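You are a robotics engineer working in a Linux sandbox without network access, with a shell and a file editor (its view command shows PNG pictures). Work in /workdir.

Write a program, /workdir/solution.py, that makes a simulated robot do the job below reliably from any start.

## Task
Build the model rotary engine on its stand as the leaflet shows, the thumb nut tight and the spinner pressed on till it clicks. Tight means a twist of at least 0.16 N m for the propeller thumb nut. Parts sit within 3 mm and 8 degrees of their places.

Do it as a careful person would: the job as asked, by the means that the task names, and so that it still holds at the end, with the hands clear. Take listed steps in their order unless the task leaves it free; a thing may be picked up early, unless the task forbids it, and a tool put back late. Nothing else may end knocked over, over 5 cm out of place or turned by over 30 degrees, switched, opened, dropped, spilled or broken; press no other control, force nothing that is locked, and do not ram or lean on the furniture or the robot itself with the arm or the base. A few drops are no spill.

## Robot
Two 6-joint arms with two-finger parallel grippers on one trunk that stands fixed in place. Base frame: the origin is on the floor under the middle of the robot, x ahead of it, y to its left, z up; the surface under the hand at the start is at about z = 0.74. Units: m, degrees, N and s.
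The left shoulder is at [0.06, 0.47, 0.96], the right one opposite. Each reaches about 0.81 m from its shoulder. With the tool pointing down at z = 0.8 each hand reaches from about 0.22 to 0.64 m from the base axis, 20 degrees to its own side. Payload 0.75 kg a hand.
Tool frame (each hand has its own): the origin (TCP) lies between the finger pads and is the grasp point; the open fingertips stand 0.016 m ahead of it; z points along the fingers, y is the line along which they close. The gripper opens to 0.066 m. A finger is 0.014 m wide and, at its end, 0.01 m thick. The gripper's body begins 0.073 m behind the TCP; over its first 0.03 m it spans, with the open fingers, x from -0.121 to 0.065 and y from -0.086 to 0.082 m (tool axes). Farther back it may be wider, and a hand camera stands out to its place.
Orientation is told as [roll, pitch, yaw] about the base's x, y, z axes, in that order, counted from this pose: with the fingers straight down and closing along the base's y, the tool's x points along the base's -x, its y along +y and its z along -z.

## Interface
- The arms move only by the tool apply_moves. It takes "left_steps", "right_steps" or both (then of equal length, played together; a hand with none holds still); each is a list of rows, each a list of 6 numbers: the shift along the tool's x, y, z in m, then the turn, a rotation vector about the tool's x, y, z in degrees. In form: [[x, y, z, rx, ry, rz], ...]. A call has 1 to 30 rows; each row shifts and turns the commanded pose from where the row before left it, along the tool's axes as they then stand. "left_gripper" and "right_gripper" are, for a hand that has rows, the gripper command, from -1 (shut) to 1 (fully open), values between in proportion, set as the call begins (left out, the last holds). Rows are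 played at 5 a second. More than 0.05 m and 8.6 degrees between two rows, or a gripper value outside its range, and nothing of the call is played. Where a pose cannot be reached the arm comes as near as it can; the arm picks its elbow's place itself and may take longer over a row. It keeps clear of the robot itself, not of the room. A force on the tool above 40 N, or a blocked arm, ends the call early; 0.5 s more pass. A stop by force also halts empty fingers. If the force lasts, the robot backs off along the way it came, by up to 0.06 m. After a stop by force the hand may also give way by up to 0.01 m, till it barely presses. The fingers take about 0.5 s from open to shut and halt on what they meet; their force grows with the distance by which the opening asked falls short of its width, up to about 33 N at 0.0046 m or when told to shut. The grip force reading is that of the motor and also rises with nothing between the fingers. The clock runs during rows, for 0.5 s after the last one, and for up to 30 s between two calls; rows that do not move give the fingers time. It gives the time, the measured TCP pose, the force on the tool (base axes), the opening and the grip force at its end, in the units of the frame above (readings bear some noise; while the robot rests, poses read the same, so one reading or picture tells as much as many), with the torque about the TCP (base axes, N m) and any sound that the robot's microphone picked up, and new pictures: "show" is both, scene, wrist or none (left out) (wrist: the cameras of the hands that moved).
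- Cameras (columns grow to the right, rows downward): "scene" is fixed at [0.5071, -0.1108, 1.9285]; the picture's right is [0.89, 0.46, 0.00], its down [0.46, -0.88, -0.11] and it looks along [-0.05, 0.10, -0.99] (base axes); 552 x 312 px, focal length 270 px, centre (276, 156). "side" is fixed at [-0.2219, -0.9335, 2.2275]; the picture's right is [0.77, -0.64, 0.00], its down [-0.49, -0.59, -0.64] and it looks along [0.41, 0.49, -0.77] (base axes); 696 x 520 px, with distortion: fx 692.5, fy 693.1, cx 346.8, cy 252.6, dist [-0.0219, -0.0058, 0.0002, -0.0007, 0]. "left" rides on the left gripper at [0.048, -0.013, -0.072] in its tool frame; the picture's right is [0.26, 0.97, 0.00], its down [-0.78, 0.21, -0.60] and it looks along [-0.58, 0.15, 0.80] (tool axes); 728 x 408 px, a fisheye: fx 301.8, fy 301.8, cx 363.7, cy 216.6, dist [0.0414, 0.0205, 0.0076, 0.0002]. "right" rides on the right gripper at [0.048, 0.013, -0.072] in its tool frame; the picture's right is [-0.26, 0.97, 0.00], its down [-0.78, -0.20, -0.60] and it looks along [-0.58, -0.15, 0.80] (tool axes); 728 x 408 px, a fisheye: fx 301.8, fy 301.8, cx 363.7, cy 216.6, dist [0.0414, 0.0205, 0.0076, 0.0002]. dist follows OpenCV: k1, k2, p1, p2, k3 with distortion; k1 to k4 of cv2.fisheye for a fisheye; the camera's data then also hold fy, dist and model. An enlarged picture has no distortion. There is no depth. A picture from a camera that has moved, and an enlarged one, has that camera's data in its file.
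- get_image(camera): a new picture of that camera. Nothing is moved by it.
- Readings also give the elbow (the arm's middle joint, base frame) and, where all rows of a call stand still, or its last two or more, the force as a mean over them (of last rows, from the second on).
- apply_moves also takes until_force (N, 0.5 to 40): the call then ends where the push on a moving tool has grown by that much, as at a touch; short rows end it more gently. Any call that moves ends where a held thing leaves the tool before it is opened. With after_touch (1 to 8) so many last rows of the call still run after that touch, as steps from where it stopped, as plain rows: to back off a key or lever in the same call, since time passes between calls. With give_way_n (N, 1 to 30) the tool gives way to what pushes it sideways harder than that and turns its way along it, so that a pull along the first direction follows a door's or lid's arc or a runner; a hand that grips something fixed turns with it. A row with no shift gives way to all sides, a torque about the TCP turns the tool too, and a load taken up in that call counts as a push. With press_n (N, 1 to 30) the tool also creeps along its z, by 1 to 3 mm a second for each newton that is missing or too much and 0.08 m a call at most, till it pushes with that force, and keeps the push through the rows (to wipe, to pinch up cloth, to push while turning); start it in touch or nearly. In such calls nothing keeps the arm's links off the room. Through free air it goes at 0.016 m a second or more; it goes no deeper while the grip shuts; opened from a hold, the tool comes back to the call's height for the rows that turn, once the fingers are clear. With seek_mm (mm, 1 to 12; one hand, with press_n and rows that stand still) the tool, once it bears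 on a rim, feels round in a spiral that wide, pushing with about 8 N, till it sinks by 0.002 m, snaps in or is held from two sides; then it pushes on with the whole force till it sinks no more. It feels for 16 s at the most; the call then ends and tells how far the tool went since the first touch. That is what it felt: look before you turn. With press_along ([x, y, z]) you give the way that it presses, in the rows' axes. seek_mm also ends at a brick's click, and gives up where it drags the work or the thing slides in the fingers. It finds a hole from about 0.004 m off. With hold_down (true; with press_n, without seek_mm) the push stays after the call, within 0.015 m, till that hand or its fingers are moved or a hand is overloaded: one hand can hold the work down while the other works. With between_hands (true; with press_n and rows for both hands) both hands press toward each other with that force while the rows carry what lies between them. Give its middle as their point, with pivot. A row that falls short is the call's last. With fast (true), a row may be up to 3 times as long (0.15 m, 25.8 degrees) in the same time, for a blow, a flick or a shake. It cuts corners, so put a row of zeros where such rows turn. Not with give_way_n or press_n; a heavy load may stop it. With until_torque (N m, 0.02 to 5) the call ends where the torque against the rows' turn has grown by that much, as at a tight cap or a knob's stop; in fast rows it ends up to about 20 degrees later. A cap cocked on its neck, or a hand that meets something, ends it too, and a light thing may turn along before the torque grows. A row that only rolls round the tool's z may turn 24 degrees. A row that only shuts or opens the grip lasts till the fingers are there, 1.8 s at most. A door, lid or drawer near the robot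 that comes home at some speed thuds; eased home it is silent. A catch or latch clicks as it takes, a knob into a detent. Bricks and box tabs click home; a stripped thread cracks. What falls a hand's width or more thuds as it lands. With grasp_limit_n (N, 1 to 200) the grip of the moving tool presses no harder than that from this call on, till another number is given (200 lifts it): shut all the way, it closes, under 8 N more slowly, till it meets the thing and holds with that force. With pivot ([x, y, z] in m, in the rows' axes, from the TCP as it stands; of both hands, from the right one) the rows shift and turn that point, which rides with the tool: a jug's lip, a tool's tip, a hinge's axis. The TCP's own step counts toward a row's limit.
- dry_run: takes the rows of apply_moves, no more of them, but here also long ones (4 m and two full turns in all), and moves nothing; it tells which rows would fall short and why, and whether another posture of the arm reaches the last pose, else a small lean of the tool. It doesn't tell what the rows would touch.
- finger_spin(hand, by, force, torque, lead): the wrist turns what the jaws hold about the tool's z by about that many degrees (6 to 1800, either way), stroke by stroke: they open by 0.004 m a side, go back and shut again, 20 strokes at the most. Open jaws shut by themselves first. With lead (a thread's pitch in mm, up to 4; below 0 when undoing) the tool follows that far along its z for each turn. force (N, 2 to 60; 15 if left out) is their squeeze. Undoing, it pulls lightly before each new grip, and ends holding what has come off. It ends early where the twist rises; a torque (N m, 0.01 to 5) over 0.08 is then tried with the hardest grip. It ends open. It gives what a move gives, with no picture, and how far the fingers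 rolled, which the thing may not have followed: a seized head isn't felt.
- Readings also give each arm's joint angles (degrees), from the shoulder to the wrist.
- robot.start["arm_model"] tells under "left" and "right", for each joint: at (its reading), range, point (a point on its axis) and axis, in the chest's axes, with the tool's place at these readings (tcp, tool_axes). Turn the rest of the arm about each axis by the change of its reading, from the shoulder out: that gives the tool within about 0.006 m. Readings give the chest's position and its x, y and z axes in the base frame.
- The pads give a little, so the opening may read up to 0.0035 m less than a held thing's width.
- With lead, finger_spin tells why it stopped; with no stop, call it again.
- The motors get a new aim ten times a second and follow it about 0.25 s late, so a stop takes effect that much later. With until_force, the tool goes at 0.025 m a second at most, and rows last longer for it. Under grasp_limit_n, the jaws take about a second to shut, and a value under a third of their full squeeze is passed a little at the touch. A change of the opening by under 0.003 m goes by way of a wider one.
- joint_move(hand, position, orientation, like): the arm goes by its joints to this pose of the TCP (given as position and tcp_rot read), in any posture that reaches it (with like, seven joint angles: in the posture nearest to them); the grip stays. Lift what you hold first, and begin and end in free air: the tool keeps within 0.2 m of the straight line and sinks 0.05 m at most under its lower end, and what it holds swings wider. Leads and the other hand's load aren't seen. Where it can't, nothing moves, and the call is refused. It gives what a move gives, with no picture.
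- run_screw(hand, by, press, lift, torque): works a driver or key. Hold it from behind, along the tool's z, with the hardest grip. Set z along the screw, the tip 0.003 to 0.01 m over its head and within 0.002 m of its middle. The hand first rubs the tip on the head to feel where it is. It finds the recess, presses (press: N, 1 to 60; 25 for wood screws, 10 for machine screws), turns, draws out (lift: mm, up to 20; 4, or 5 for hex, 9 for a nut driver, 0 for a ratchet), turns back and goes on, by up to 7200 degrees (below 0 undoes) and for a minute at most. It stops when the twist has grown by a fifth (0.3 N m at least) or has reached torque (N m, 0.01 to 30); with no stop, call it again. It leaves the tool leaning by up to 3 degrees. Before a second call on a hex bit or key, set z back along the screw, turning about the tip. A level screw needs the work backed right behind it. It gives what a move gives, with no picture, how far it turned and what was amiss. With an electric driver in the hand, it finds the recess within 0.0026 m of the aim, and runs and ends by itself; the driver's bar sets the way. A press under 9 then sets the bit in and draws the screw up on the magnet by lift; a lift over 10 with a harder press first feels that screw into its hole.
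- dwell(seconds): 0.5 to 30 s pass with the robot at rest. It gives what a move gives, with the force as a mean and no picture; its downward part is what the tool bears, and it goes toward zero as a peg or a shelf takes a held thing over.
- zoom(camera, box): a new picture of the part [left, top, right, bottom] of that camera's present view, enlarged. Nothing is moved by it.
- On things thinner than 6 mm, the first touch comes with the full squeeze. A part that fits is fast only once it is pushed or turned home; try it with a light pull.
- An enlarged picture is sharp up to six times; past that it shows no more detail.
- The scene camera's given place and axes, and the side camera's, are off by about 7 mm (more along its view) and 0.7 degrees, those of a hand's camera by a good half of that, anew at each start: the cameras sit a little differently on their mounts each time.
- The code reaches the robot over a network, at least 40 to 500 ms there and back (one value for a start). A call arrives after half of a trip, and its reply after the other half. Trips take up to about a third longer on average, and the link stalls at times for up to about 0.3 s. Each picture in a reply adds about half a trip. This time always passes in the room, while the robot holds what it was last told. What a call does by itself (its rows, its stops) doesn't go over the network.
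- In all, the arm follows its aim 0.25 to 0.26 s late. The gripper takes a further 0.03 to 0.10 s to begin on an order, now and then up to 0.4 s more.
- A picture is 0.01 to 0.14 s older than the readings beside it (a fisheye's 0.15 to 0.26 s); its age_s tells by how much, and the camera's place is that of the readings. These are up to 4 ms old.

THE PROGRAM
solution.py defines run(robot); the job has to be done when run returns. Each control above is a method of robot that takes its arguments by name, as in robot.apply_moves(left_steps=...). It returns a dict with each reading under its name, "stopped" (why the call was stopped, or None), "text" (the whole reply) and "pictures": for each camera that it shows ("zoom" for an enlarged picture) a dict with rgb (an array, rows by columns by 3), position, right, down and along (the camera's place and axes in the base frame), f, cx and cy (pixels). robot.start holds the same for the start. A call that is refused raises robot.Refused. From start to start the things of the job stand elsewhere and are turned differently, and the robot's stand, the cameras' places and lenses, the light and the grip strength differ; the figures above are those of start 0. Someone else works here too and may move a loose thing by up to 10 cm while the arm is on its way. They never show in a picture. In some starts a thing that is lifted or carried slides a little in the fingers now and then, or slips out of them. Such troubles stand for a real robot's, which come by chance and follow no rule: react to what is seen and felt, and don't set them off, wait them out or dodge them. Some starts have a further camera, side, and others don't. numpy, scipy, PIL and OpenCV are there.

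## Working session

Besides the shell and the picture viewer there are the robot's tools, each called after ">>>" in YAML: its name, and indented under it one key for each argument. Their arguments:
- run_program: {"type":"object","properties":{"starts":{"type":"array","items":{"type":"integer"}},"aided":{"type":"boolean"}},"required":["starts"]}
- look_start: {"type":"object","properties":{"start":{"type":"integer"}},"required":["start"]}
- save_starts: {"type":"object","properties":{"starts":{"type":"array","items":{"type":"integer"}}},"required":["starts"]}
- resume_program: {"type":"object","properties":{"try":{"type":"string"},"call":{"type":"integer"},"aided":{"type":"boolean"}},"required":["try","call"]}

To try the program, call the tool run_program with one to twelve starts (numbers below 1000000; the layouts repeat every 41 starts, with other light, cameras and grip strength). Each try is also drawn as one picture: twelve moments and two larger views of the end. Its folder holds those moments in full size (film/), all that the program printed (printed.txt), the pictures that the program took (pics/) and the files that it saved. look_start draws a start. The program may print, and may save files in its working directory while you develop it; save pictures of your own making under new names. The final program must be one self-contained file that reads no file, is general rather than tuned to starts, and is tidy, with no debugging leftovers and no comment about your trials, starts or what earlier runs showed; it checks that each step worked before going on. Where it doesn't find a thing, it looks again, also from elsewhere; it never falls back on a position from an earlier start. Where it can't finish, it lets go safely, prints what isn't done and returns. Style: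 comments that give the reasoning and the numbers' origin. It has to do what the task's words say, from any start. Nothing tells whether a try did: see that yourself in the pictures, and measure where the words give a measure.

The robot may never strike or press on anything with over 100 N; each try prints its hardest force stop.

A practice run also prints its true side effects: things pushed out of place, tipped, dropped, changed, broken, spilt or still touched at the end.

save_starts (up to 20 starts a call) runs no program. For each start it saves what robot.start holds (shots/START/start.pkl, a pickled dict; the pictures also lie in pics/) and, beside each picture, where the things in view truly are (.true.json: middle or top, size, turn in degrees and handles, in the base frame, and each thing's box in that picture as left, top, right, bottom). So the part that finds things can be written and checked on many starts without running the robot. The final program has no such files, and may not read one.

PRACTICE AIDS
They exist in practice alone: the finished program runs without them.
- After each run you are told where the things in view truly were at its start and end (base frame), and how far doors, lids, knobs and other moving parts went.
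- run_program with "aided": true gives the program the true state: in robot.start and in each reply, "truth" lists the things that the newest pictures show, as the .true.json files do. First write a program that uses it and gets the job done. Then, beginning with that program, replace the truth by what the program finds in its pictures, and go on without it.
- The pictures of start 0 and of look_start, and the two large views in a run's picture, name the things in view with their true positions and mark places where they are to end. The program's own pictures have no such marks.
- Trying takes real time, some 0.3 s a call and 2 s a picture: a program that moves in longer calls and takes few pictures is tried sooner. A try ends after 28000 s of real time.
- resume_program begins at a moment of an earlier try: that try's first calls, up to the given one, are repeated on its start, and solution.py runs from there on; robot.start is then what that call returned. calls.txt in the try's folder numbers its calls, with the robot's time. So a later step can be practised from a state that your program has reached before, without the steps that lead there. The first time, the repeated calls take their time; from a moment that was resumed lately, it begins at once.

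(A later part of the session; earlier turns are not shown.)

View /workdir/v/a.png

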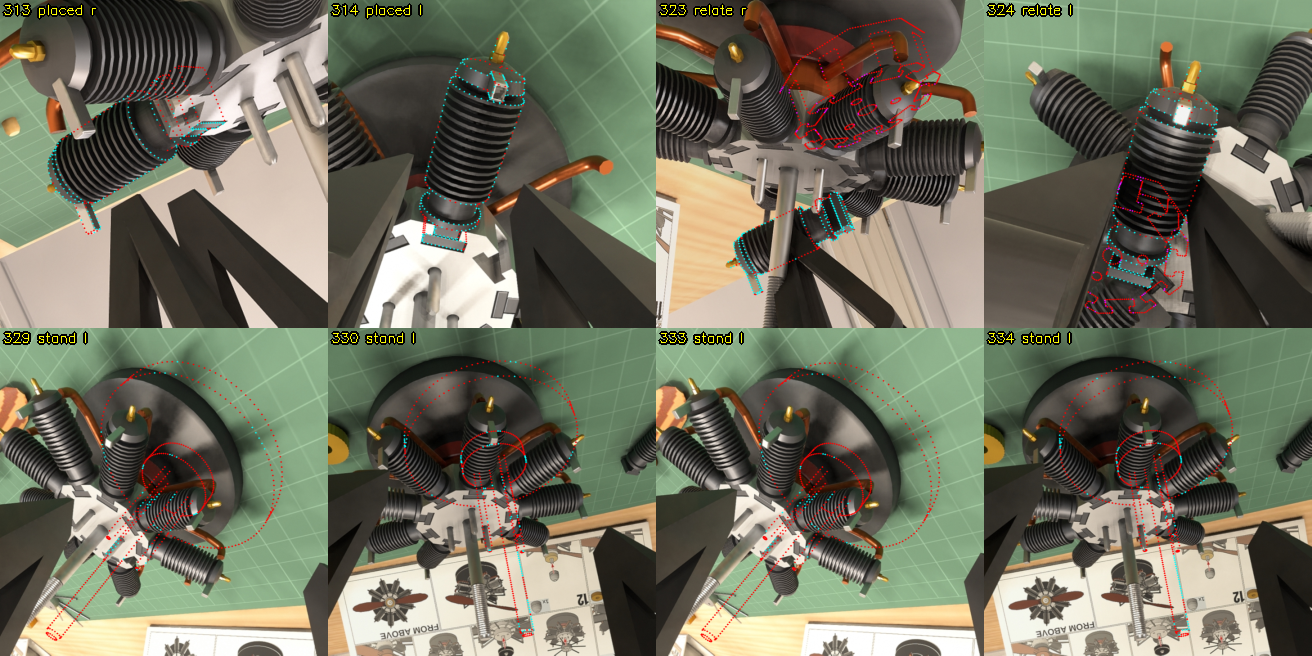

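```bash
cd /workdir; wc -l src/*.py; cat ed.py; cat build.py; cat dev_solution.py; cat dev3.py
```

```text
   111 src/a_geom.py
   150 src/b_grid.py
   437 src/c_arm.py
   252 src/d_shape.py
   227 src/e_parts.py
    31 src/f_survey.py
   355 src/g_find.py
   147 src/h_bench.py
   355 src/i_plan.py
   548 src/j_hands.py
   241 src/k_build.py
   221 src/l_top.py
  3075 total
def sub(path, old, new):
    path='/workdir/src/'+path+'.py'; s=open(path).read(); assert s.count(old)==1, (path, s.count(old), old[:70]); open(path,'w').write(s.replace(old,new))
def func(path, name, new):
    """replace a whole def (method or function) by name; new='' deletes"""
    import re
    path='/workdir/src/'+path+'.py'; L=open(path).read().split('\n')
    i=[k for k,l in enumerate(L) if re.match(r'\s*def %s\('%name,l)]; assert len(i)==1,(name,i); i=i[0]
    ind=len(L[i])-len(L[i].lstrip()); j=i+1
    while j<len(L) and (not L[j].strip() or len(L[j])-len(L[j].lstrip())>ind): j+=1
    while not L[j-1].strip(): j-=1
    L[i:j]=new.strip('\n').split('\n') if new else []
    open(path,'w').write('\n'.join(L))
def append(path,new):
    open('/workdir/src/'+path+'.py','a').write(new)
"""concatenates src/ into final.py without the dev lines"""
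import glob,re
out=[]
for f in sorted(glob.glob('/workdir/src/?_*.py')):
    L=[l for l in open(f).read().split('\n') if not l.rstrip().endswith('#dev') and not re.match(r'from [a-z]_\w+ import \*',l)]
    out.append('\n'.join(L).strip('\n'))
s=re.sub(r'\n{4,}','\n\n\n','\n\n\n'.join(out))+'\n'
s=re.sub(r'\n\n\n(    +\S)',r'\n\n\1',s)
head=open('/workdir/header.txt').read() if glob.glob('/workdir/header.txt') else ''
open('/workdir/final.py','w').write(head+s); compile(s,'final','exec'); print(len(s.split('\n')),'lines; longest',max(map(len,s.split('\n'))))
import sys; sys.path.insert(0,'/workdir')
from dev3 import *
import l_top, dev3
l_top.save=save
@guarded
def run(robot):
    HOOKS['log']=dev3._log; HOOKS['show']=dev3._show; l_top.print=lambda *a:(dev3._log(*a),print(*a))
    ST['robot']=Proxy(robot); l_top.run(ST['robot'])
"""dev harness: logging, overlays, checkpoints"""
import sys,os,pickle,time,traceback,glob; sys.path.insert(0,'/workdir/src'); sys.path.insert(0,'/workdir')
from dev2 import *
import a_geom
exec('from %s import *'%sorted(glob.glob('/workdir/src/?_*.py'))[-1].split('/')[-1][:-3])
KINDS={k.name:k for k in KIT}
def _kind(n): return KINDS[n]
Kind.__reduce__=lambda self:(_kind,(self.name,))
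T0=time.time(); LIMIT=[125*60]
class TimeUp(Exception): pass
class Proxy:
    def __init__(s,r,n=0): s._r=r; s.n=n; s.Refused=r.Refused; s.start=r.start; s.clock=0; s.last=None
    def __getattr__(s,k):
        f=getattr(s._r,k)
        def g(**a):
            if time.time()-T0>LIMIT[0]: raise TimeUp()
            s.n+=1; o=f(**a); s.clock=o.get('clock',s.clock); s.last=o
            if k in('apply_moves','joint_move','dwell','finger_spin'):
                snd=[l for l in o['text'].split('\n') if 'sound' in l.lower() or 'heard' in l.lower()]
                if snd or o.get('stopped'): _log('    !!',snd,o.get('stopped') or '')
            return o
        return g
ST={}
def _log(*a,level=0):
    r=ST.get('robot'); P('%d|%d|%d'%(level,r.n if r else 0,r.clock if r else 0),*a)
def _show(tag,v,*things):
    d=View.__new__(View); d.__dict__.update({k:x for k,x in v.__dict__.items() if k not in('fingers','blind')})
    keep(d,tag,things=[(t.kind.name,t.pose.copy()) for t in things],call=ST['robot'].n); _log('  pic',len(LOG)-1,tag,level=2)
def save(job,name):
    r=job.robot; job.robot=None
    for a in job.arms: a.robot=None
    pickle.dump((job,r.n),open('ck_%s.pkl'%name,'wb')); job.robot=r
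    for a in job.arms: a.robot=r
    _log('== checkpoint',name,r.n,'cpu %.0f'%time.process_time(),'rss',__import__('resource').getrusage(0).ru_maxrss//1024)
def begin(robot,cls,ck=None):
    HOOKS['log']=_log; HOOKS['show']=_show
    if ck:
        job,n=pickle.load(open(ck,'rb')); job.__class__=cls; r=Proxy(robot,n); job.robot=r
        for a in job.arms: a.robot=r
    else: r=Proxy(robot); job=cls(r)
    ST['robot']=r; return job
def guarded(f):
    def run(robot):
        try: f(robot)
        except Exception: _log(traceback.format_exc()); print(traceback.format_exc()[-300:])
    return run
```

```bash
cd /workdir; cat src/c_arm.py
```

```text
from b_grid import *

# ---------------------------------------------------------------- the arms

HAND_DOWN = np.diag([-1.0, 1.0, -1.0])      # the tool's axes at roll, pitch and yaw 0
JOINTS = [0, 1, 3, 4, 5, 6]                 # the third of the seven readings belongs to no joint
FULL_OPENING = 66 * MM
KINK = np.arctan2(0.06, 0.3)                # the elbow lies this much ahead of the upper arm's own line


class Trouble(Exception):
    """A step did not go as it should."""


class Arm:
    """One arm, with the errors of its readings learnt from what its camera sees.

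    Poses are in the mat's frame: z = 0 on the mat, x and y along its grid, the origin near the robot's.
    Joint angles q are always those of the readings.
    """

    # What is learnt, with its spread as the task's words give it: six joint offsets, the place and
    # lean of the arm's foot, the camera's seat on the hand, and the sag of shoulder, elbow and wrist.
    SPREAD = np.r_[[2.5 * DEG] * 6, [15 * MM] * 2, 6 * MM, [1 * DEG] * 3, [4 * MM] * 3, [0.5 * DEG] * 3, [0.3 * DEG] * 3]
    # Each joint's stiffness in N m per radian, from the force readings against the joint's lag.
    STIFFNESS = np.array([100, 90, 200, 40, 100, 10.0])

    def __init__(self, robot, side, mat, sounds):
        self.robot, self.side, self.mat, self.sounds = robot, side, mat, sounds
        start = robot.start
        model, chest = start['arm_model'][side], pose(start['chest position'], np.transpose(start['chest axes']))
        self.at = np.radians(model['at'])[JOINTS]
        # Within its range, elbow and wrist are kept from going straight, where they follow badly.
        self.low = np.maximum(np.radians(model['range'])[JOINTS, 0], np.radians([-180, -180, 28, -115, 7, -180]))
        self.high = np.minimum(np.radians(model['range'])[JOINTS, 1], np.radians([180, 180, 165, 115, 112, 180]))
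        self.points = apply(chest, np.array(model['point'])[JOINTS])
        self.axes = unit(np.array(model['axis'])[JOINTS]) @ chest[:3, :3].T
        self.home = self.read_pose(start)
        self.lens = start['pictures'][side]
        self.seat = inv(self.home) @ camera_pose(self.lens)
        self.shoulder = apply(inv(mat), self.points[1])
        self.errors = np.zeros(len(self.SPREAD))
        self.sightings, self.calibrated = [], False
        self.q = self.at.copy()
        self.aim = self.at.copy()
        self.slack = np.zeros(6)            # how far the middle of each joint's play lies off the expected
        self.command = self.home.copy()
        self.opening, self.squeeze = start[side + '_opening'], 0.0
        self.stopped, self.twist = None, 0.0

    # ---- kinematics

    def read_pose(self, reply):
        axes = Rotation.from_euler('xyz', reply[self.side + '_tcp_rot'], degrees=True).as_matrix()
        return pose(reply[self.side + '_position'], axes @ HAND_DOWN)

    def chain(self, q):
        """The tool's pose by the robot's own model, and each joint's axis and a point on it."""
        R, t = np.eye(3), np.zeros(3)
        axes, points = np.empty((6, 3)), np.empty((6, 3))
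        for j in range(6):
            axes[j], points[j] = R @ self.axes[j], R @ self.points[j] + t
            R = R @ turn(self.axes[j] * (q[j] - self.at[j]))
            t = points[j] - R @ self.points[j]
        return pose(t, R) @ self.home, axes, points

    def foot(self, errors):
        return inv(self.mat) @ pose(self.points[1] + errors[6:9], turn(errors[9:12])) @ pose(-self.points[1])

    def true_chain(self, q, errors=None):
        """The same, in the mat's frame and with the errors learnt."""
        e = self.errors if errors is None else errors
        lean = np.array([q[1] + KINK, q[1] + q[2], q[1] + q[2] + q[4]])      # of upper arm, forearm and hand
        load = np.cumsum((np.sin(lean) * [1.0, 0.7, 0.2])[::-1])[::-1]
        T, axes, points = self.chain(q + e[:6] + np.array([0, e[18] * load[0], e[19] * load[1], 0, e[20] * load[2], 0]))
        foot = self.foot(e)
        return foot @ T, axes @ foot[:3, :3].T, apply(foot, points)

    def camera_seat(self, errors=None):
        e = self.errors if errors is None else errors
        return nudged(self.seat, e[12:18])

    def camera(self, q=None):
        return self.true_chain(self.q if q is None else q)[0] @ self.camera_seat()

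    def tool(self, q=None):
        return self.true_chain(self.q if q is None else q)[0]

    @staticmethod
    def jacobian(T, axes, points):
        return np.c_[np.cross(axes, T[:3, 3] - points), axes].T

    def _solve(self, chain, T, q):
        for _ in range(25):
            here, axes, points = chain(q)
            miss = gap(here, T)
            if np.abs(miss).max() < 2e-6:
                return q
            J = self.jacobian(here, axes, points)
            step = np.linalg.solve(J.T @ J + 1e-7 * np.eye(6), J.T @ miss)
            q = q + step * min(1, 0.4 / np.abs(step).max())
        return None

    def rough(self, poses):
        """Joint angles for many tool poses at once, elbow up and wrist unflipped, from the arm's triangle.

        A pose beyond reach gives a straight elbow, which the limits rule out.
        """
        poses = inv(self.foot(self.errors)) @ poses
        upper, fore, hand = self.points[2] - self.points[1], self.points[4] - self.points[2], self.home[:3, 3] - self.points[4]
        y, z = poses[..., :3, 1], poses[..., :3, 2]
        to_wrist = poses[..., :3, 3] - norm(hand) * z - self.points[1]
        reach, a, b = norm(to_wrist), norm(upper), norm(fore)
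        elbow = np.arccos(np.clip((reach ** 2 - a ** 2 - b ** 2) / (2 * a * b), -1, 1))
        lean = np.arccos(to_wrist[..., 2] / reach) - np.arctan2(b * np.sin(elbow), a + b * np.cos(elbow))
        azimuth = np.arctan2(to_wrist[..., 1], to_wrist[..., 0])
        forearm = radial(azimuth) * np.sin(lean + elbow)[..., None] + Z * np.cos(lean + elbow)[..., None]
        level, hinge = radial(azimuth + np.pi / 2), unit(np.cross(forearm, z))

        def angle(u, v, axis):
            return np.arctan2(np.sum(np.cross(u, v) * axis, -1), np.sum(u * v, -1))

        return np.stack([azimuth * self.axes[0, 2], lean - KINK, elbow + KINK,
                         angle(level, hinge, forearm) * np.sign(self.axes[3] @ fore), angle(forearm, z, hinge),
                         angle(hinge, y, z) * np.sign(self.axes[5] @ hand)], -1) - self.errors[:6]

    def solve(self, T, spare=3 * DEG):
        """The joint angles for a tool pose; None where there are none."""
        q = self.rough(T)
        q = self._solve(self.true_chain, T, q) if self.within_limits(q, spare - 4 * DEG) else None
        return q if q is not None and self.within_limits(q, spare) else None

    def within_limits(self, q, spare=3 * DEG):
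        return np.all((q > self.low + spare) & (q < self.high - spare), -1)

    def toward(self, T, q):
        """Joint angles near q for a pose on the way: its place counts, its orientation may give."""
        first, W = q, np.diag([1, 1, 1, 0.01, 0.01, 0.01])
        for _ in range(5):
            here, axes, points = self.true_chain(q)
            J = self.jacobian(here, axes, points)
            step = np.linalg.solve(J.T @ W @ J + 1e-4 * np.eye(6), J.T @ W @ gap(here, T) + 1e-4 * (first - q))
            q = np.clip(q + step * min(1, 0.4 / max(np.abs(step).max(), 1e-9)), self.low, self.high)
        return q

    def strain(self, poses):
        """How awkward each pose is: 0 for an easy one, infinite out of reach."""
        q = self.rough(poses)
        _, _, elbow, roll, pitch, spin = np.moveaxis(q, -1, 0) / DEG
        over = np.maximum([(55 - elbow) / 15, (elbow - 135) / 15, (28 - pitch) / 12, (pitch - 95) / 10, (abs(spin) - 140) / 25], 0)
        return np.where(self.within_limits(q, 5 * DEG), (over ** 2).sum(0) + 0.5 * (roll / 90) ** 2, np.inf)

    # ---- learning the errors

    def sight(self, view):
        """Notes where the mat's grid shows the camera to be, up to whole squares. Says whether it did."""
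        C = fit_grid(view, view.pose, 0.03 if self.calibrated else 0.2)
        if C is None or self.calibrated and norm(gap(view.pose, C)[:3]) > 6 * MM:
            return False
        H = grid_terms(view, C, 0.5)[0] / 0.3 ** 2 + np.diag(np.r_[[1.0] * 3, [0.01] * 3])
        floor = np.diag(np.r_[[0.2 * MM] * 3, [0.04 * DEG] * 3] ** 2)       # what the model leaves unexplained
        self.sightings = self.sightings[:8] + self.sightings[8:][-24:] + [(view.q, C, np.linalg.inv(H) + floor)]
        if self.calibrated:
            self.refit()
            view.pose = self.camera(view.q)
        return True

    def calibrate(self, phase=None):
        """Settles on which square each sighting lies, and returns where the grid lies against the robot's axes.

        The lines' directions and spacing alone fix the errors to a few millimetres, which tells the squares.
        """
        self.refit(False)
        misses = np.array([gap(self.camera(q), C)[:2] for q, C, _ in self.sightings])
        own = np.angle(np.exp(2j * np.pi * misses / GRID).sum(0)) / (2 * np.pi) * GRID
        own = own if phase is None else phase + wrap(own - phase, GRID)
        self.sightings = [(q, shifted(C, np.r_[own + wrap(miss - own, GRID) - miss, 0]), covariance)
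                          for (q, C, covariance), miss in zip(self.sightings, misses)]
        self.refit()
        self.refit()
        self.calibrated = True
        return own

    def shift_frame(self, by):
        """Takes all sightings to lie some whole squares farther along the grid."""
        self.sightings = [(q, shifted(C, by), covariance) for q, C, covariance in self.sightings]
        self.errors[6:9] += by
        self.refit()

    def refit(self, squares_known=True):
        for _ in range(2 if squares_known else 4):
            H, g = np.diag(self.SPREAD ** -2), self.errors / self.SPREAD ** 2
            for q, C, covariance in self.sightings:
                miss, J = self._sighting_terms(q, C)
                W = np.linalg.inv(covariance + (0 if squares_known else np.diag([1.0, 1.0, 0, 0, 0, 0])))
                if self.calibrated:
                    W = W / (1 + miss @ W @ miss / 50)
                H, g = H + J.T @ W @ J, g + J.T @ W @ miss
            self.errors = self.errors - np.linalg.solve(H, g)

    def _sighting_terms(self, q, C):
        T, axes, points = self.true_chain(q)
        here = T @ self.camera_seat()
        joints = self.jacobian(here, axes, points)
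        lean = np.array([q[1] + KINK, q[1] + q[2], q[1] + q[2] + q[4]])
        load = np.cumsum((np.sin(lean) * [1.0, 0.7, 0.2])[::-1])[::-1]
        foot = self.jacobian(here, np.eye(3), points[1])
        J = np.c_[joints, np.eye(6)[:, :3], foot, np.kron(np.eye(2), T[:3, :3]), joints[:, [1, 2, 4]] * load]
        return gap(C, here), J

    # ---- moving

    def _heard(self, reply):
        """Joint angles and pose are each rounded; together they tell the angles more finely."""
        rough = q = np.radians(reply[self.side + '_joint angles'])[JOINTS]
        read, W = self.read_pose(reply), np.diag(np.r_[[0.06 * MM] * 3, [0.04 * DEG] * 3] ** -2)
        for _ in range(2):
            T, axes, points = self.chain(q)
            J, firm = self.jacobian(T, axes, points), (0.04 * DEG) ** -2
            q = q + np.linalg.solve(J.T @ W @ J + firm * np.eye(6), J.T @ W @ gap(T, read) + firm * (rough - q))
        self.q = q
        self.opening, self.squeeze = reply[self.side + '_opening'], reply[self.side + '_gripper_force']
        self.stopped, self.twist = reply['stopped'], reply[self.side + '_torque'][2]
        self.sounds += re.findall(r'\w+', ' '.join(re.findall(r'^heard:(.*)', reply['text'], re.MULTILINE)))
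        if self.stopped:        # a stop leaves the commanded pose at the measured one
            self.aim, self.command = q.copy(), read

    def jump(self, q):
        """Goes by the joints to these angles. As the pose is told outright, the commanded pose is then known."""
        T = self.chain(q)[0]
        angles = Rotation.from_matrix(T[:3, :3] @ HAND_DOWN).as_euler('xyz', degrees=True)
        self.aim, self.command = q.copy(), T
        self._heard(self.robot.joint_move(hand=self.side, position=T[:3, 3].tolist(), orientation=angles.tolist(),
                                          like=np.insert(q / DEG, 2, 0).tolist()))

    def play_of(self, q):
        """The middle and the half width of the band of aim less angle in which friction holds each joint still.

        The arm's weight bears on the shoulder's band in proportion to the reach.
        """
        reach = 0.3 * (np.sin(q[1] + KINK) + np.sin(q[1] + q[2])) + 0.1 * np.sin(q[1] + q[2] + q[4])
        middle = np.array([0, -0.45 - 1.85 * reach, -0.3, 0, 0, 0]) * DEG
        return middle + self.slack, np.array([0.15, 0.75 + 0.75 * reach, 0.4, 0.1, 0.2, 0.15]) * DEG

    def send(self, poses, opening=None, still=0, **options):
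        """Sends the commanded pose through a list of poses. Rows are rounded as the robot rounds them."""
        rows = []
        for T in poses:
            step = inv(self.command) @ T
            shift, roll = np.round(step[:3, 3], 4), np.round(turn_of(step) / DEG, 2)
            rows.append([*shift.tolist(), *roll.tolist()])
            self.command = self.command @ pose(shift, turn(roll * DEG))
        rows += [[0.0] * 6] * max(still, not rows)
        if opening is not None:
            options[self.side + '_gripper'] = float(np.clip(2 * opening / FULL_OPENING - 1, -1, 1))
        for first in range(0, len(rows), 30):
            self._heard(self.robot.apply_moves(**{self.side + '_steps': rows[first:first + 30]}, **options))
            if self.stopped:
                break

    def play(self, aims, **options):
        """Sends the arm through a list of joint aims, in rows within the allowed size."""
        poses = [self.command]
        for aim in aims:
            count = 1
            while True:
                more = [self.chain(self.aim + (aim - self.aim) * (i + 1) / count)[0] for i in range(count)]
                steps = np.array([gap(a, b) for a, b in zip(poses[-1:] + more, more)])
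                size = max(norm(steps[:, :3]).max() / 0.049, norm(steps[:, 3:]).max() / (8.5 * DEG))
                if size <= 1:
                    break
                count = int(np.ceil(count * size))
            poses += more
            self.aim = aim.copy()
        self.send(poses[1:], **options)

    def _note_play(self, way):
        """A joint that has just turned one way rests at that edge of its band; any other lies inside it."""
        middle, half = self.play_of(self.q)
        lag = self.aim - self.q - middle
        self.slack = (self.slack + np.where(way != 0, lag - way * half, lag - np.clip(lag, -half, half))).clip(-2 * DEG, 2 * DEG)

    def straining(self, force):
        """How far the joints' aims must lead for the tool to push with a force."""
        return self.jacobian(*self.true_chain(self.q))[:3].T @ force / self.STIFFNESS

    def give(self, force):
        """How far a free tool moves when told to push with a force."""
        return self.jacobian(*self.true_chain(self.q))[:3] @ self.straining(force)

    def follow(self, path, learn=False, push=np.zeros(3), **options):
        """Moves through joint angles, each joint led by its play in the direction that it turns."""
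        if np.abs(path[-1] - self.q).max() > 8 * DEG:       # most of a large slack belongs to the posture that is left
            self.slack = self.slack.clip(-0.6 * DEG, 0.6 * DEG)
        aims, last, start = [], self.q, self.q
        lead = self.aim - self.q
        for q in path:
            middle, half = self.play_of(q)
            way = np.clip((q - last) / (0.06 * DEG), -1, 1)
            lead = middle + way * half + (1 - np.abs(way)) * np.clip(lead - middle, -half, half)
            aims.append(q + lead + self.straining(push))
            last = q
        self.play(aims, **options)
        if learn and not self.stopped:
            self._note_play(np.where((np.abs(way) == 1) & ((self.q - start) * way > 0.1 * DEG), way, 0))

    def creep(self, by, weights=(1, 1, 0.3), learn=True, **options):
        """Shifts the tool a little without a turn of the commanded pose, which would land about 1 mm astray.

        The shift to command is the one whose effect, through the joints' play, comes nearest.
        """
        to_aims = np.linalg.inv(self.jacobian(*self.chain(self.aim)))[:, :3]
        J, (middle, half), start = self.jacobian(*self.true_chain(self.q))[:3], self.play_of(self.q), self.q
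        lattice = np.stack(np.meshgrid(*[np.arange(-7, 8)] * 3), -1).reshape(-1, 3)
        best = np.array(by, float)
        for pitch in (1.2 * MM, 0.3 * MM, 0.1 * MM):
            shifts = best + lattice * pitch
            lag = self.aim + shifts @ to_aims.T - start - middle
            effect = (lag - np.clip(lag, -half, half)) @ J.T
            best = shifts[np.argmin(norm((effect - by) * weights) ** 2 + 0.001 * norm(shifts - by) ** 2)]
        self.aim = self._solve(self.chain, shifted(self.command, best), self.aim)
        self.send([shifted(self.command, best)], **options)
        if learn and not self.stopped:
            self._note_play(np.where(np.abs(self.q - start) > 0.08 * DEG, np.sign(self.q - start), 0))

    def settle(self, T, within=1 * MM, height=1.5 * MM, lean=1 * DEG, tries=8):
        """Brings the tool to a pose nearby, by its readings. Says whether it got there."""
        for _ in range(tries):
            miss = gap(self.tool(), T)
            if norm(miss[:2]) < within and abs(miss[2]) < height and norm(miss[3:]) < lean:
                return True
            if norm(miss[3:]) > lean or miss[2] > height or norm(miss[:3]) > 6 * MM:
                q = self.solve(T, 0)
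                if q is None:
                    return False
                self.follow([q], learn=True, still=1)
            else:
                self.creep(np.r_[miss[:2], min(miss[2], 0)], still=1)
            if self.stopped:
                return False
        return False

    def sink(self, T, step=8 * MM, within=0.7 * MM, way=Z, free=2 * MM):
        """Lowers the tool onto a pose, from a direction, in short steps steered by the readings. Returns the height left.

        More than free above the pose a stall is put down to the joints' friction, and the steps go on adding up,
        to about 10 N at most. Lower down it is taken for a touch, and each step asks only for itself.
        """
        stalls, owed, slack = 0, 0.0, self.slack
        while owed < self.give(10 * Z)[2]:
            miss = gap(self.tool(), T)[:3]
            touched = stalls * (miss[2] > -free)
            if miss[2] > -within or touched > 1 or stalls > 4 or stalls and self.stopped:
                break
            down, height = min(max(-0.8 * miss[2], 1 * MM), 2.5 * MM if stalls else step), self.tool()[2, 3]
            aside = miss + way / way[2] * max(-miss[2] - down, 0)
            self.creep(np.r_[aside[:2] * (not touched), -down - 2 * MM * touched], learn=not touched)
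            owed += down + 2 * MM * touched - (height - self.tool()[2, 3])
            stalls = stalls + 1 if height - self.tool()[2, 3] < 0.25 * down or self.stopped else 0
            slack = slack if stalls else self.slack
            log('   sink', gap(T, self.tool()) / U, self.stopped or '', self.slack[1:3] / DEG, level=2)  #dev
        self.slack = slack      # what a touch has held back is no friction
        return self.tool()[2, 3] - T[2, 3]

    def stir(self, T, radius, first, free):
        """Lowers the tool onto a pose while it goes to and fro in a star round it, beginning in a direction.

        The push grows slowly from nothing, and only the star's points that are less than free above the pose count.
        """
        done = 0
        for i in range(14):
            miss = gap(self.tool(), shifted(T, radius * radial(first + i * 225 * DEG)))[:3]
            if done == 8 or miss[2] > -0.3 * MM or self.stopped:
                return
            aloft = miss[2] < -free
            done += not aloft
            self.creep(np.r_[miss[:2], -MM * (1.5 if aloft else min(0.4 + 0.4 * done, 2))], learn=aloft)
            log('   stir', gap(T, self.tool()) / U, self.stopped or '', self.slack[1:3] / DEG, level=2)  #dev

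    def line(self, T, step=0.04, start=None):
        """Joint angles along the straight way to a tool pose; None if that pose is out of reach."""
        start = self.q if start is None else start
        goal, here = self.solve(T, 0), self.tool(start)
        if goal is None:
            return None
        count = int(max(1, np.ceil(norm(T[:3, 3] - here[:3, 3]) / step), np.ceil(np.abs(goal - start).max() / (8 * DEG))))
        path = []
        for i in range(1, count):
            q = start + (goal - start) * i / count
            path.append(self.toward(pose(here[:3, 3] + (T[:3, 3] - here[:3, 3]) * i / count, self.tool(q)[:3, :3]), q))
        return path + [goal]

    # ---- looking

    def rest(self):
        """Waits till the arm has all but stopped, and reads where."""
        for _ in range(6):
            before = self.tool()
            self.send([])
            if norm(gap(before, self.tool())[:3]) < 0.5 * MM:
                return

    def zoom(self, box):
        """An enlarged picture, taken at rest, since a picture is older than the readings."""
        self.rest()
        view = View(self.robot.zoom(camera=self.side, box=[int(round(b)) for b in box])['pictures']['zoom'])
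        view.q, view.side, view.opening = self.q.copy(), self.side, self.opening
        self.place(view)
        return view

    def zoom_on(self, points, margin=6):
        """An enlarged picture of some points in the mat's frame."""
        pixels = to_pixels(self.lens, apply(inv(self.camera()), points))
        size = np.array(self.lens['rgb'].shape[1::-1])
        low = np.clip(pixels.min(0) - margin, 0, size - 40)
        return self.zoom([*low, *np.clip(pixels.max(0) + margin, low + 40, size)])

    def place(self, view):
        """Works out anew where a picture of this arm's was taken, with all that has been learnt since."""
        view.pose, view.tool = self.camera(view.q), self.tool(view.q)

    def looking(self, target, distance, swing=0.0, lean=0.0, aside=0.0):
        """The most upright tool pose in reach that shows a point in the open space just ahead of the fingers.

        The line of sight leans away from the shoulder by lean at least, and sideways by aside; swing turns
        the hand about it.
        """
        eye = self.seat[:3, 3]
        ray = unit([0, 0, 0.085] - eye)
        upright = turn(unit(np.cross(HAND_DOWN @ ray, -Z)) * np.arccos(ray[2])) @ HAND_DOWN
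        outward = turn(Z * np.arctan2(*(target - self.shoulder)[1::-1]))
        for angle in np.arange(lean, 75 * DEG, 5 * DEG):
            R = outward @ turn(-Y * angle) @ turn(X * aside) @ turn(Z * swing) @ upright
            T = pose(target - R @ (eye + ray * distance), R)
            if self.strain(T) < 2.5:
                return T
        return None
```

```bash
cd /workdir; cat src/k_build.py
```

```text
from j_hands import *

# ---------------------------------------------------------------- building the engine

SEATED = 1.8 * MM       # well within the 3 mm that are asked for
Pending = collections.namedtuple('Pending', 'thing on_reference reference rise')


class Builder(Hands):

    def __init__(self, robot):
        super().__init__(robot)
        self.slots = None       # the order in which the crankcase's slots are filled
        self.pending = None     # the part that has been brought to the model, but isn't known to be seated yet

    def on_axis(self, height):
        return apply(self.stand.pose, Z * height * MM)

    def above(self, T):
        """How far the held thing is above a pose."""
        return self.carried().pose[2, 3] - T[2, 3]

    def look_at_grip(self):
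        return self.find_grip([self.holder.zoom_on(extent(self.carried(), 10 * MM))])

    # ---- into a slot or onto the shaft

    def line_up(self, at, reference, focus, anchor, within):
        """Holds the thing just above its way in, measuring and correcting till the pictures agree.

        at gives the thing's pose at a height above that, by the model's place as last seen.
        """
        arm, before, unseen = self.holder, None, 0
        for _ in range(4):
            seen = self.relate(reference, focus, anchor)
            unseen += not seen
            if unseen > 2:
                raise Trouble('the %s and the %s do not show together' % (self.held.kind.name, reference.kind.name))
            T = self.tool_for(at(4))
            arm.settle(T, within, 2 * MM, 0.8 * DEG)
            self.check(arm)
            log(' over', gap(at(0), self.carried().pose) / U, seen, level=1)  #dev
            if seen and before is not None and norm(gap(before, T) / np.r_[[1 * MM] * 3, [1.5 * DEG] * 3]) < 1:
                return
            before = T

    def enter(self, at, end, reference, focus, depth, doubt):
        """Lowers the held thing so many millimetres into its way in to an end pose, and makes sure that it went.

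        What lands on a rim either holds the hand up or tips between the fingers, which only a picture tells.
        The other hand's camera is unsure along its line of sight, by doubt, so further tries vary the aim that way.
        """
        arm, anchor, kind = self.holder, reference.pose, self.held.kind
        sight = unit((self.other(arm).camera()[:3, 3] - focus.mean(0)) * [1, 1, 0])
        self.take_bearings(arm)
        for tries, aside in enumerate(np.array([0, 1, -1, 0, 2, -2])[:, None] * doubt * sight):
            def aim(height):
                return shifted(at(height), aside)

            self.line_up(aim, reference, focus, anchor, 0.45 * MM)
            self.guide = at(0)
            if kind is CYLINDER:        # the slot leaves 0.4 mm a side and has no chamfer, so the flange feels for it
                arm.sink(self.tool_for(aim(-1)), 2.4 * MM, 0.7 * MM)
                arm.stir(self.tool_for(aim(-3)), 1.3 * MM, heading(at(0)) + np.pi + tries, 4 * MM)
            arm.sink(self.tool_for(aim(-depth)), (0.4 * depth + 0.8) * MM, 0.7 * MM, free=(depth + 1.2) * MM)
            self.check(arm)
            felt = gap(at(0), self.carried().pose) / U  #dev
            self.look_at_grip()
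            log(' entry', felt[:3], 'seen', gap(at(0), self.carried().pose) / U)  #dev
            if self.above(at(0)) < -0.55 * depth * MM:
                return
            arm.follow(arm.line(self.tool_for(at(8)), 4 * MM) or [arm.q], still=2)
            T = self.tool_for(end)
            if arm.solve(T, 0) is None or Space(self.bench, arm, [self.held]).hand(T, opening_for(kind)) < -2 * MM:
                raise Trouble('the %s has shifted too far in the fingers' % kind.name)
        raise Trouble('the %s does not find its way in' % kind.name)

    def slide_down(self, T):
        """Takes the held thing down what guides it to a pose, and rocks it a little where it sticks."""
        arm = self.holder
        for _ in range(3):
            stalls = 0
            while self.above(T) > 0.7 * MM and stalls < 3:
                left = self.above(T)
                # A push that is held back must not turn sideways, or friction wedges the part on its guide.
                push = -Z * (0.5 + min(left / (8 * MM), 1.5) + 1.5 * stalls)
                low = shifted(T, Z * max(left - (2 if stalls else 7) * MM, 0))
                rocks = np.array([[1, 0, 2], [0, 1, -2], [-1, 0, 2], [0, -1, -2]] * bool(stalls) + [[0, 0, 0]]) * 0.8 * DEG * stalls
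                arm.follow([arm.toward(self.tool_for(nudged(low, np.r_[0, 0, 0, rock])), arm.q) for rock in rocks.repeat(2, 0)], push=push)
                self.check(arm)
                stalls = stalls + 1 if left - self.above(T) < 0.3 * min(left, 8 * MM) else 0
                log('   slide', gap(T, self.carried().pose) / U, stalls, level=1)  #dev
            self.look_at_grip()
            log(' down', gap(T, self.carried().pose) / U)  #dev
            if self.above(T) < SEATED:
                return

    def thread(self, goal, depth=8, reference=None):
        """Threads the held disc onto the shaft, or the mounting ring onto the rods. Returns the goal's pose.

        reference is the part that shows where the shaft is, if that is not the stand itself.
        """
        arm, kind, on_stand = self.holder, self.held.kind, inv(self.stand.pose) @ goal.pose
        entry = ROD_TOP if kind is RING else SHAFT_TOP

        def at(height):
            return self.stand.pose @ pose(Z * (entry + height) * MM, on_stand[:3, :3])

        self.go(arm, self.tool_for(at(SHAFT_TOP + 14 - entry)))
        self.pending = Pending(self.held, pose(Z * kind.seat, on_stand[:3, :3]), self.stand, SHAFT_TOP * MM - kind.seat)
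        focus = np.array([self.on_axis(entry - drop) for drop in range(0, 32, 2)])
        self.watch(arm, focus, [self.tool_for(at(4)), self.tool_for(goal.pose)], kind.sketch)
        if kind is RING:
            self.guide = at(0)
            arm.follow(arm.line(self.tool_for(at(14)), 8 * MM) or [arm.q], learn=True, still=2)
        self.enter(at, goal.pose, reference or self.stand, focus, depth, 1 * MM)
        return self.stand.pose @ on_stand

    def bring_disc(self, kind):
        goal = self.fetch(kind, next(iter(self.bench.loose(kind)), None), seats_on_shaft(self.bench, kind))
        T = self.thread(goal)
        self.slide_down(T)
        self.let_go(shifted(T, Z * (kind.seat - T[2, 3])))

    def best_cylinder(self, goal):
        """The loose cylinder that is easiest to bring to a slot, as far as is known."""
        loose, best = self.bench.loose(CYLINDER), None
        for thing in loose:
            move = choose(self.bench, self.arms, thing, [goal], limit=best[0] - 0.3 if best else 8)
            best = (move.cost, thing) if move else best
        if best:
            return best[1]
        wanted = choose(self.bench, self.arms, Thing(CYLINDER, pose(Z), None), [goal], picking=False)
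        return min(loose, key=lambda thing: norm(thing.middle - (wanted.arm.shoulder if wanted else 0)), default=None)

    def bring_cylinder(self, slot):
        case = self.bench.all(CRANKCASE)[0]
        goal = slot_goal(case, slot)
        self.fetch(CYLINDER, self.best_cylinder(goal), [goal])
        arm = self.holder

        def at(height):     # the slots are 16 mm deep
            return shifted(slot_pose(case.pose, slot), (16 + height) * MM * Z)

        self.go(arm, self.tool_for(at(12)))
        self.pending = Pending(self.held, slot_pose(np.eye(4), slot), case, 18 * MM)
        flange = apply(at(0), np.array([[x, y, z] for x in (-1, 6) for y in (-7, 0, 7) for z in (-7, 2, 12)]) * MM)
        self.watch(arm, flange, [self.tool_for(at(4)), self.tool_for(at(-16))])
        self.enter(at, at(-16), case, extent(case, 2 * MM), 4, 0.25 * MM)
        self.slide_down(at(-16))
        self.let_go(at(-16))

    # ---- making sure

    def find_placed(self, at_once):
        """Looks for the pending part at its seat or somewhat above, and notes it there if it shows.

        at_once begins with the cameras where they are.
        """
        thing, reference, rise = self.pending.thing, self.pending.reference, self.pending.rise
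        seat, fit = self.seat(), Thing(thing.kind, thing.pose, None)
        about = reference.middle if thing.kind is CYLINDER else self.on_axis(SHAFT_TOP - 10)
        points = np.concatenate([extent(Thing(thing.kind, shifted(seat, Z * up), None), 8 * MM) for up in (0, rise)] + [[about + Z * 15 * MM]])
        for near in (True, False)[not at_once:]:
            views = [arm.zoom_on(points) for arm in self.arms] if near else self.look_round(points)
            for view in views:
                self.align(view, reference, about, [(thing.kind.sketch, seat)])
            others, fits = [self.occluders(view, thing) for view in views], []
            for up in np.arange(0, rise + 3 * MM, 6 * MM) if views else ():
                fit = Thing(thing.kind, shifted(seat, Z * up), None)
                fit.slide_to_fit(views, others, Z[None], 3 * MM)
                fits.append((fit.seen(views, width=0.7 * MM, others=others) + 0.05 * (up == 0), up, fit))
            if fits:
                fit = max(fits)[2]
                for reach in (2 * MM, 1 * MM):
                    fit.spread = spread_of(0.7 * MM, np.array([1.5, 1.5, 2]) * DEG)
                    shares = [fit.measure(view, reach, hiding) for view, hiding in zip(views, others)]
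                log(' placed', gap(seat, fit.pose) / U, np.array(shares))  #dev
                for view in views: show('placed', view, fit)  #dev
                height = fit.pose[2, 3] - seat[2, 3]
                # It takes better evidence to grasp a part again than to leave it be.
                if max(shares) > 0.42 and (height < SEATED or not near or min(shares) > 0.42):
                    thing.pose, thing.placed = fit.pose if height > SEATED else seat, True
                    return

    def seat(self):
        return self.pending.reference.pose @ self.pending.on_reference

    def seat_again(self):
        """Takes hold of a part that has stuck on its way down, and slides it on."""
        thing, seat = self.pending.thing, self.seat()
        goals = [Goal(shifted(seat, Z * slide * MM), slide / 2, 0) for slide in (0, 4, 8, 16, 28)
                 if slide * MM < thing.pose[2, 3] - seat[2, 3] - 1 * MM]
        move = choose(self.bench, self.arms, thing, goals)
        if move is None:
            raise Trouble('the %s has stuck where no hand can take it' % thing.kind.name)
        self.grasp(move.arm, thing, move.grasp)
        self.guide = seat
        self.look_at_grip()
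        self.slide_down(move.goal.pose)
        self.let_go(seat)

    def deliver(self, bring, *arguments):
        """Brings a part to the model, unless an earlier try or a slip has left it there. Returns the part."""
        if self.pending:
            self.find_placed(False)
        if not (self.pending and self.pending.thing.placed):
            self.pending = None
            bring(*arguments)
            self.find_placed(True)
            if not self.pending.thing.placed:
                raise Trouble('the %s is not on the model' % self.pending.thing.kind.name)
        return self.pending.thing

    def fit(self, bring, *arguments):
        """Brings a part to the model and sees to it that it is seated."""
        thing = self.deliver(bring, *arguments)
        for tries in itertools.count():
            if thing.pose[2, 3] - self.seat()[2, 3] < SEATED:
                break
            if tries == 2:
                raise Trouble('the %s does not go down to its seat' % thing.kind.name)
            self.seat_again()
            self.find_placed(False)
        self.pending = None

    def attempt(self, step, *arguments):
        """Does a step, and after a mishap begins it anew."""
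        self.bench.setbacks, self.bench.reserved = 0, np.zeros((0, 3))
        for mishaps in itertools.count():
            try:
                if mishaps:
                    self.pending = None if self.holder and not self.slipped() else self.pending
                    self.recover()
                    self.find_stand()
                return step(*arguments)
            except (Trouble, self.robot.Refused) as trouble:
                log('TROUBLE', trouble)  #dev
                self.bench.setbacks += 1
                if mishaps == 5:
                    raise
```

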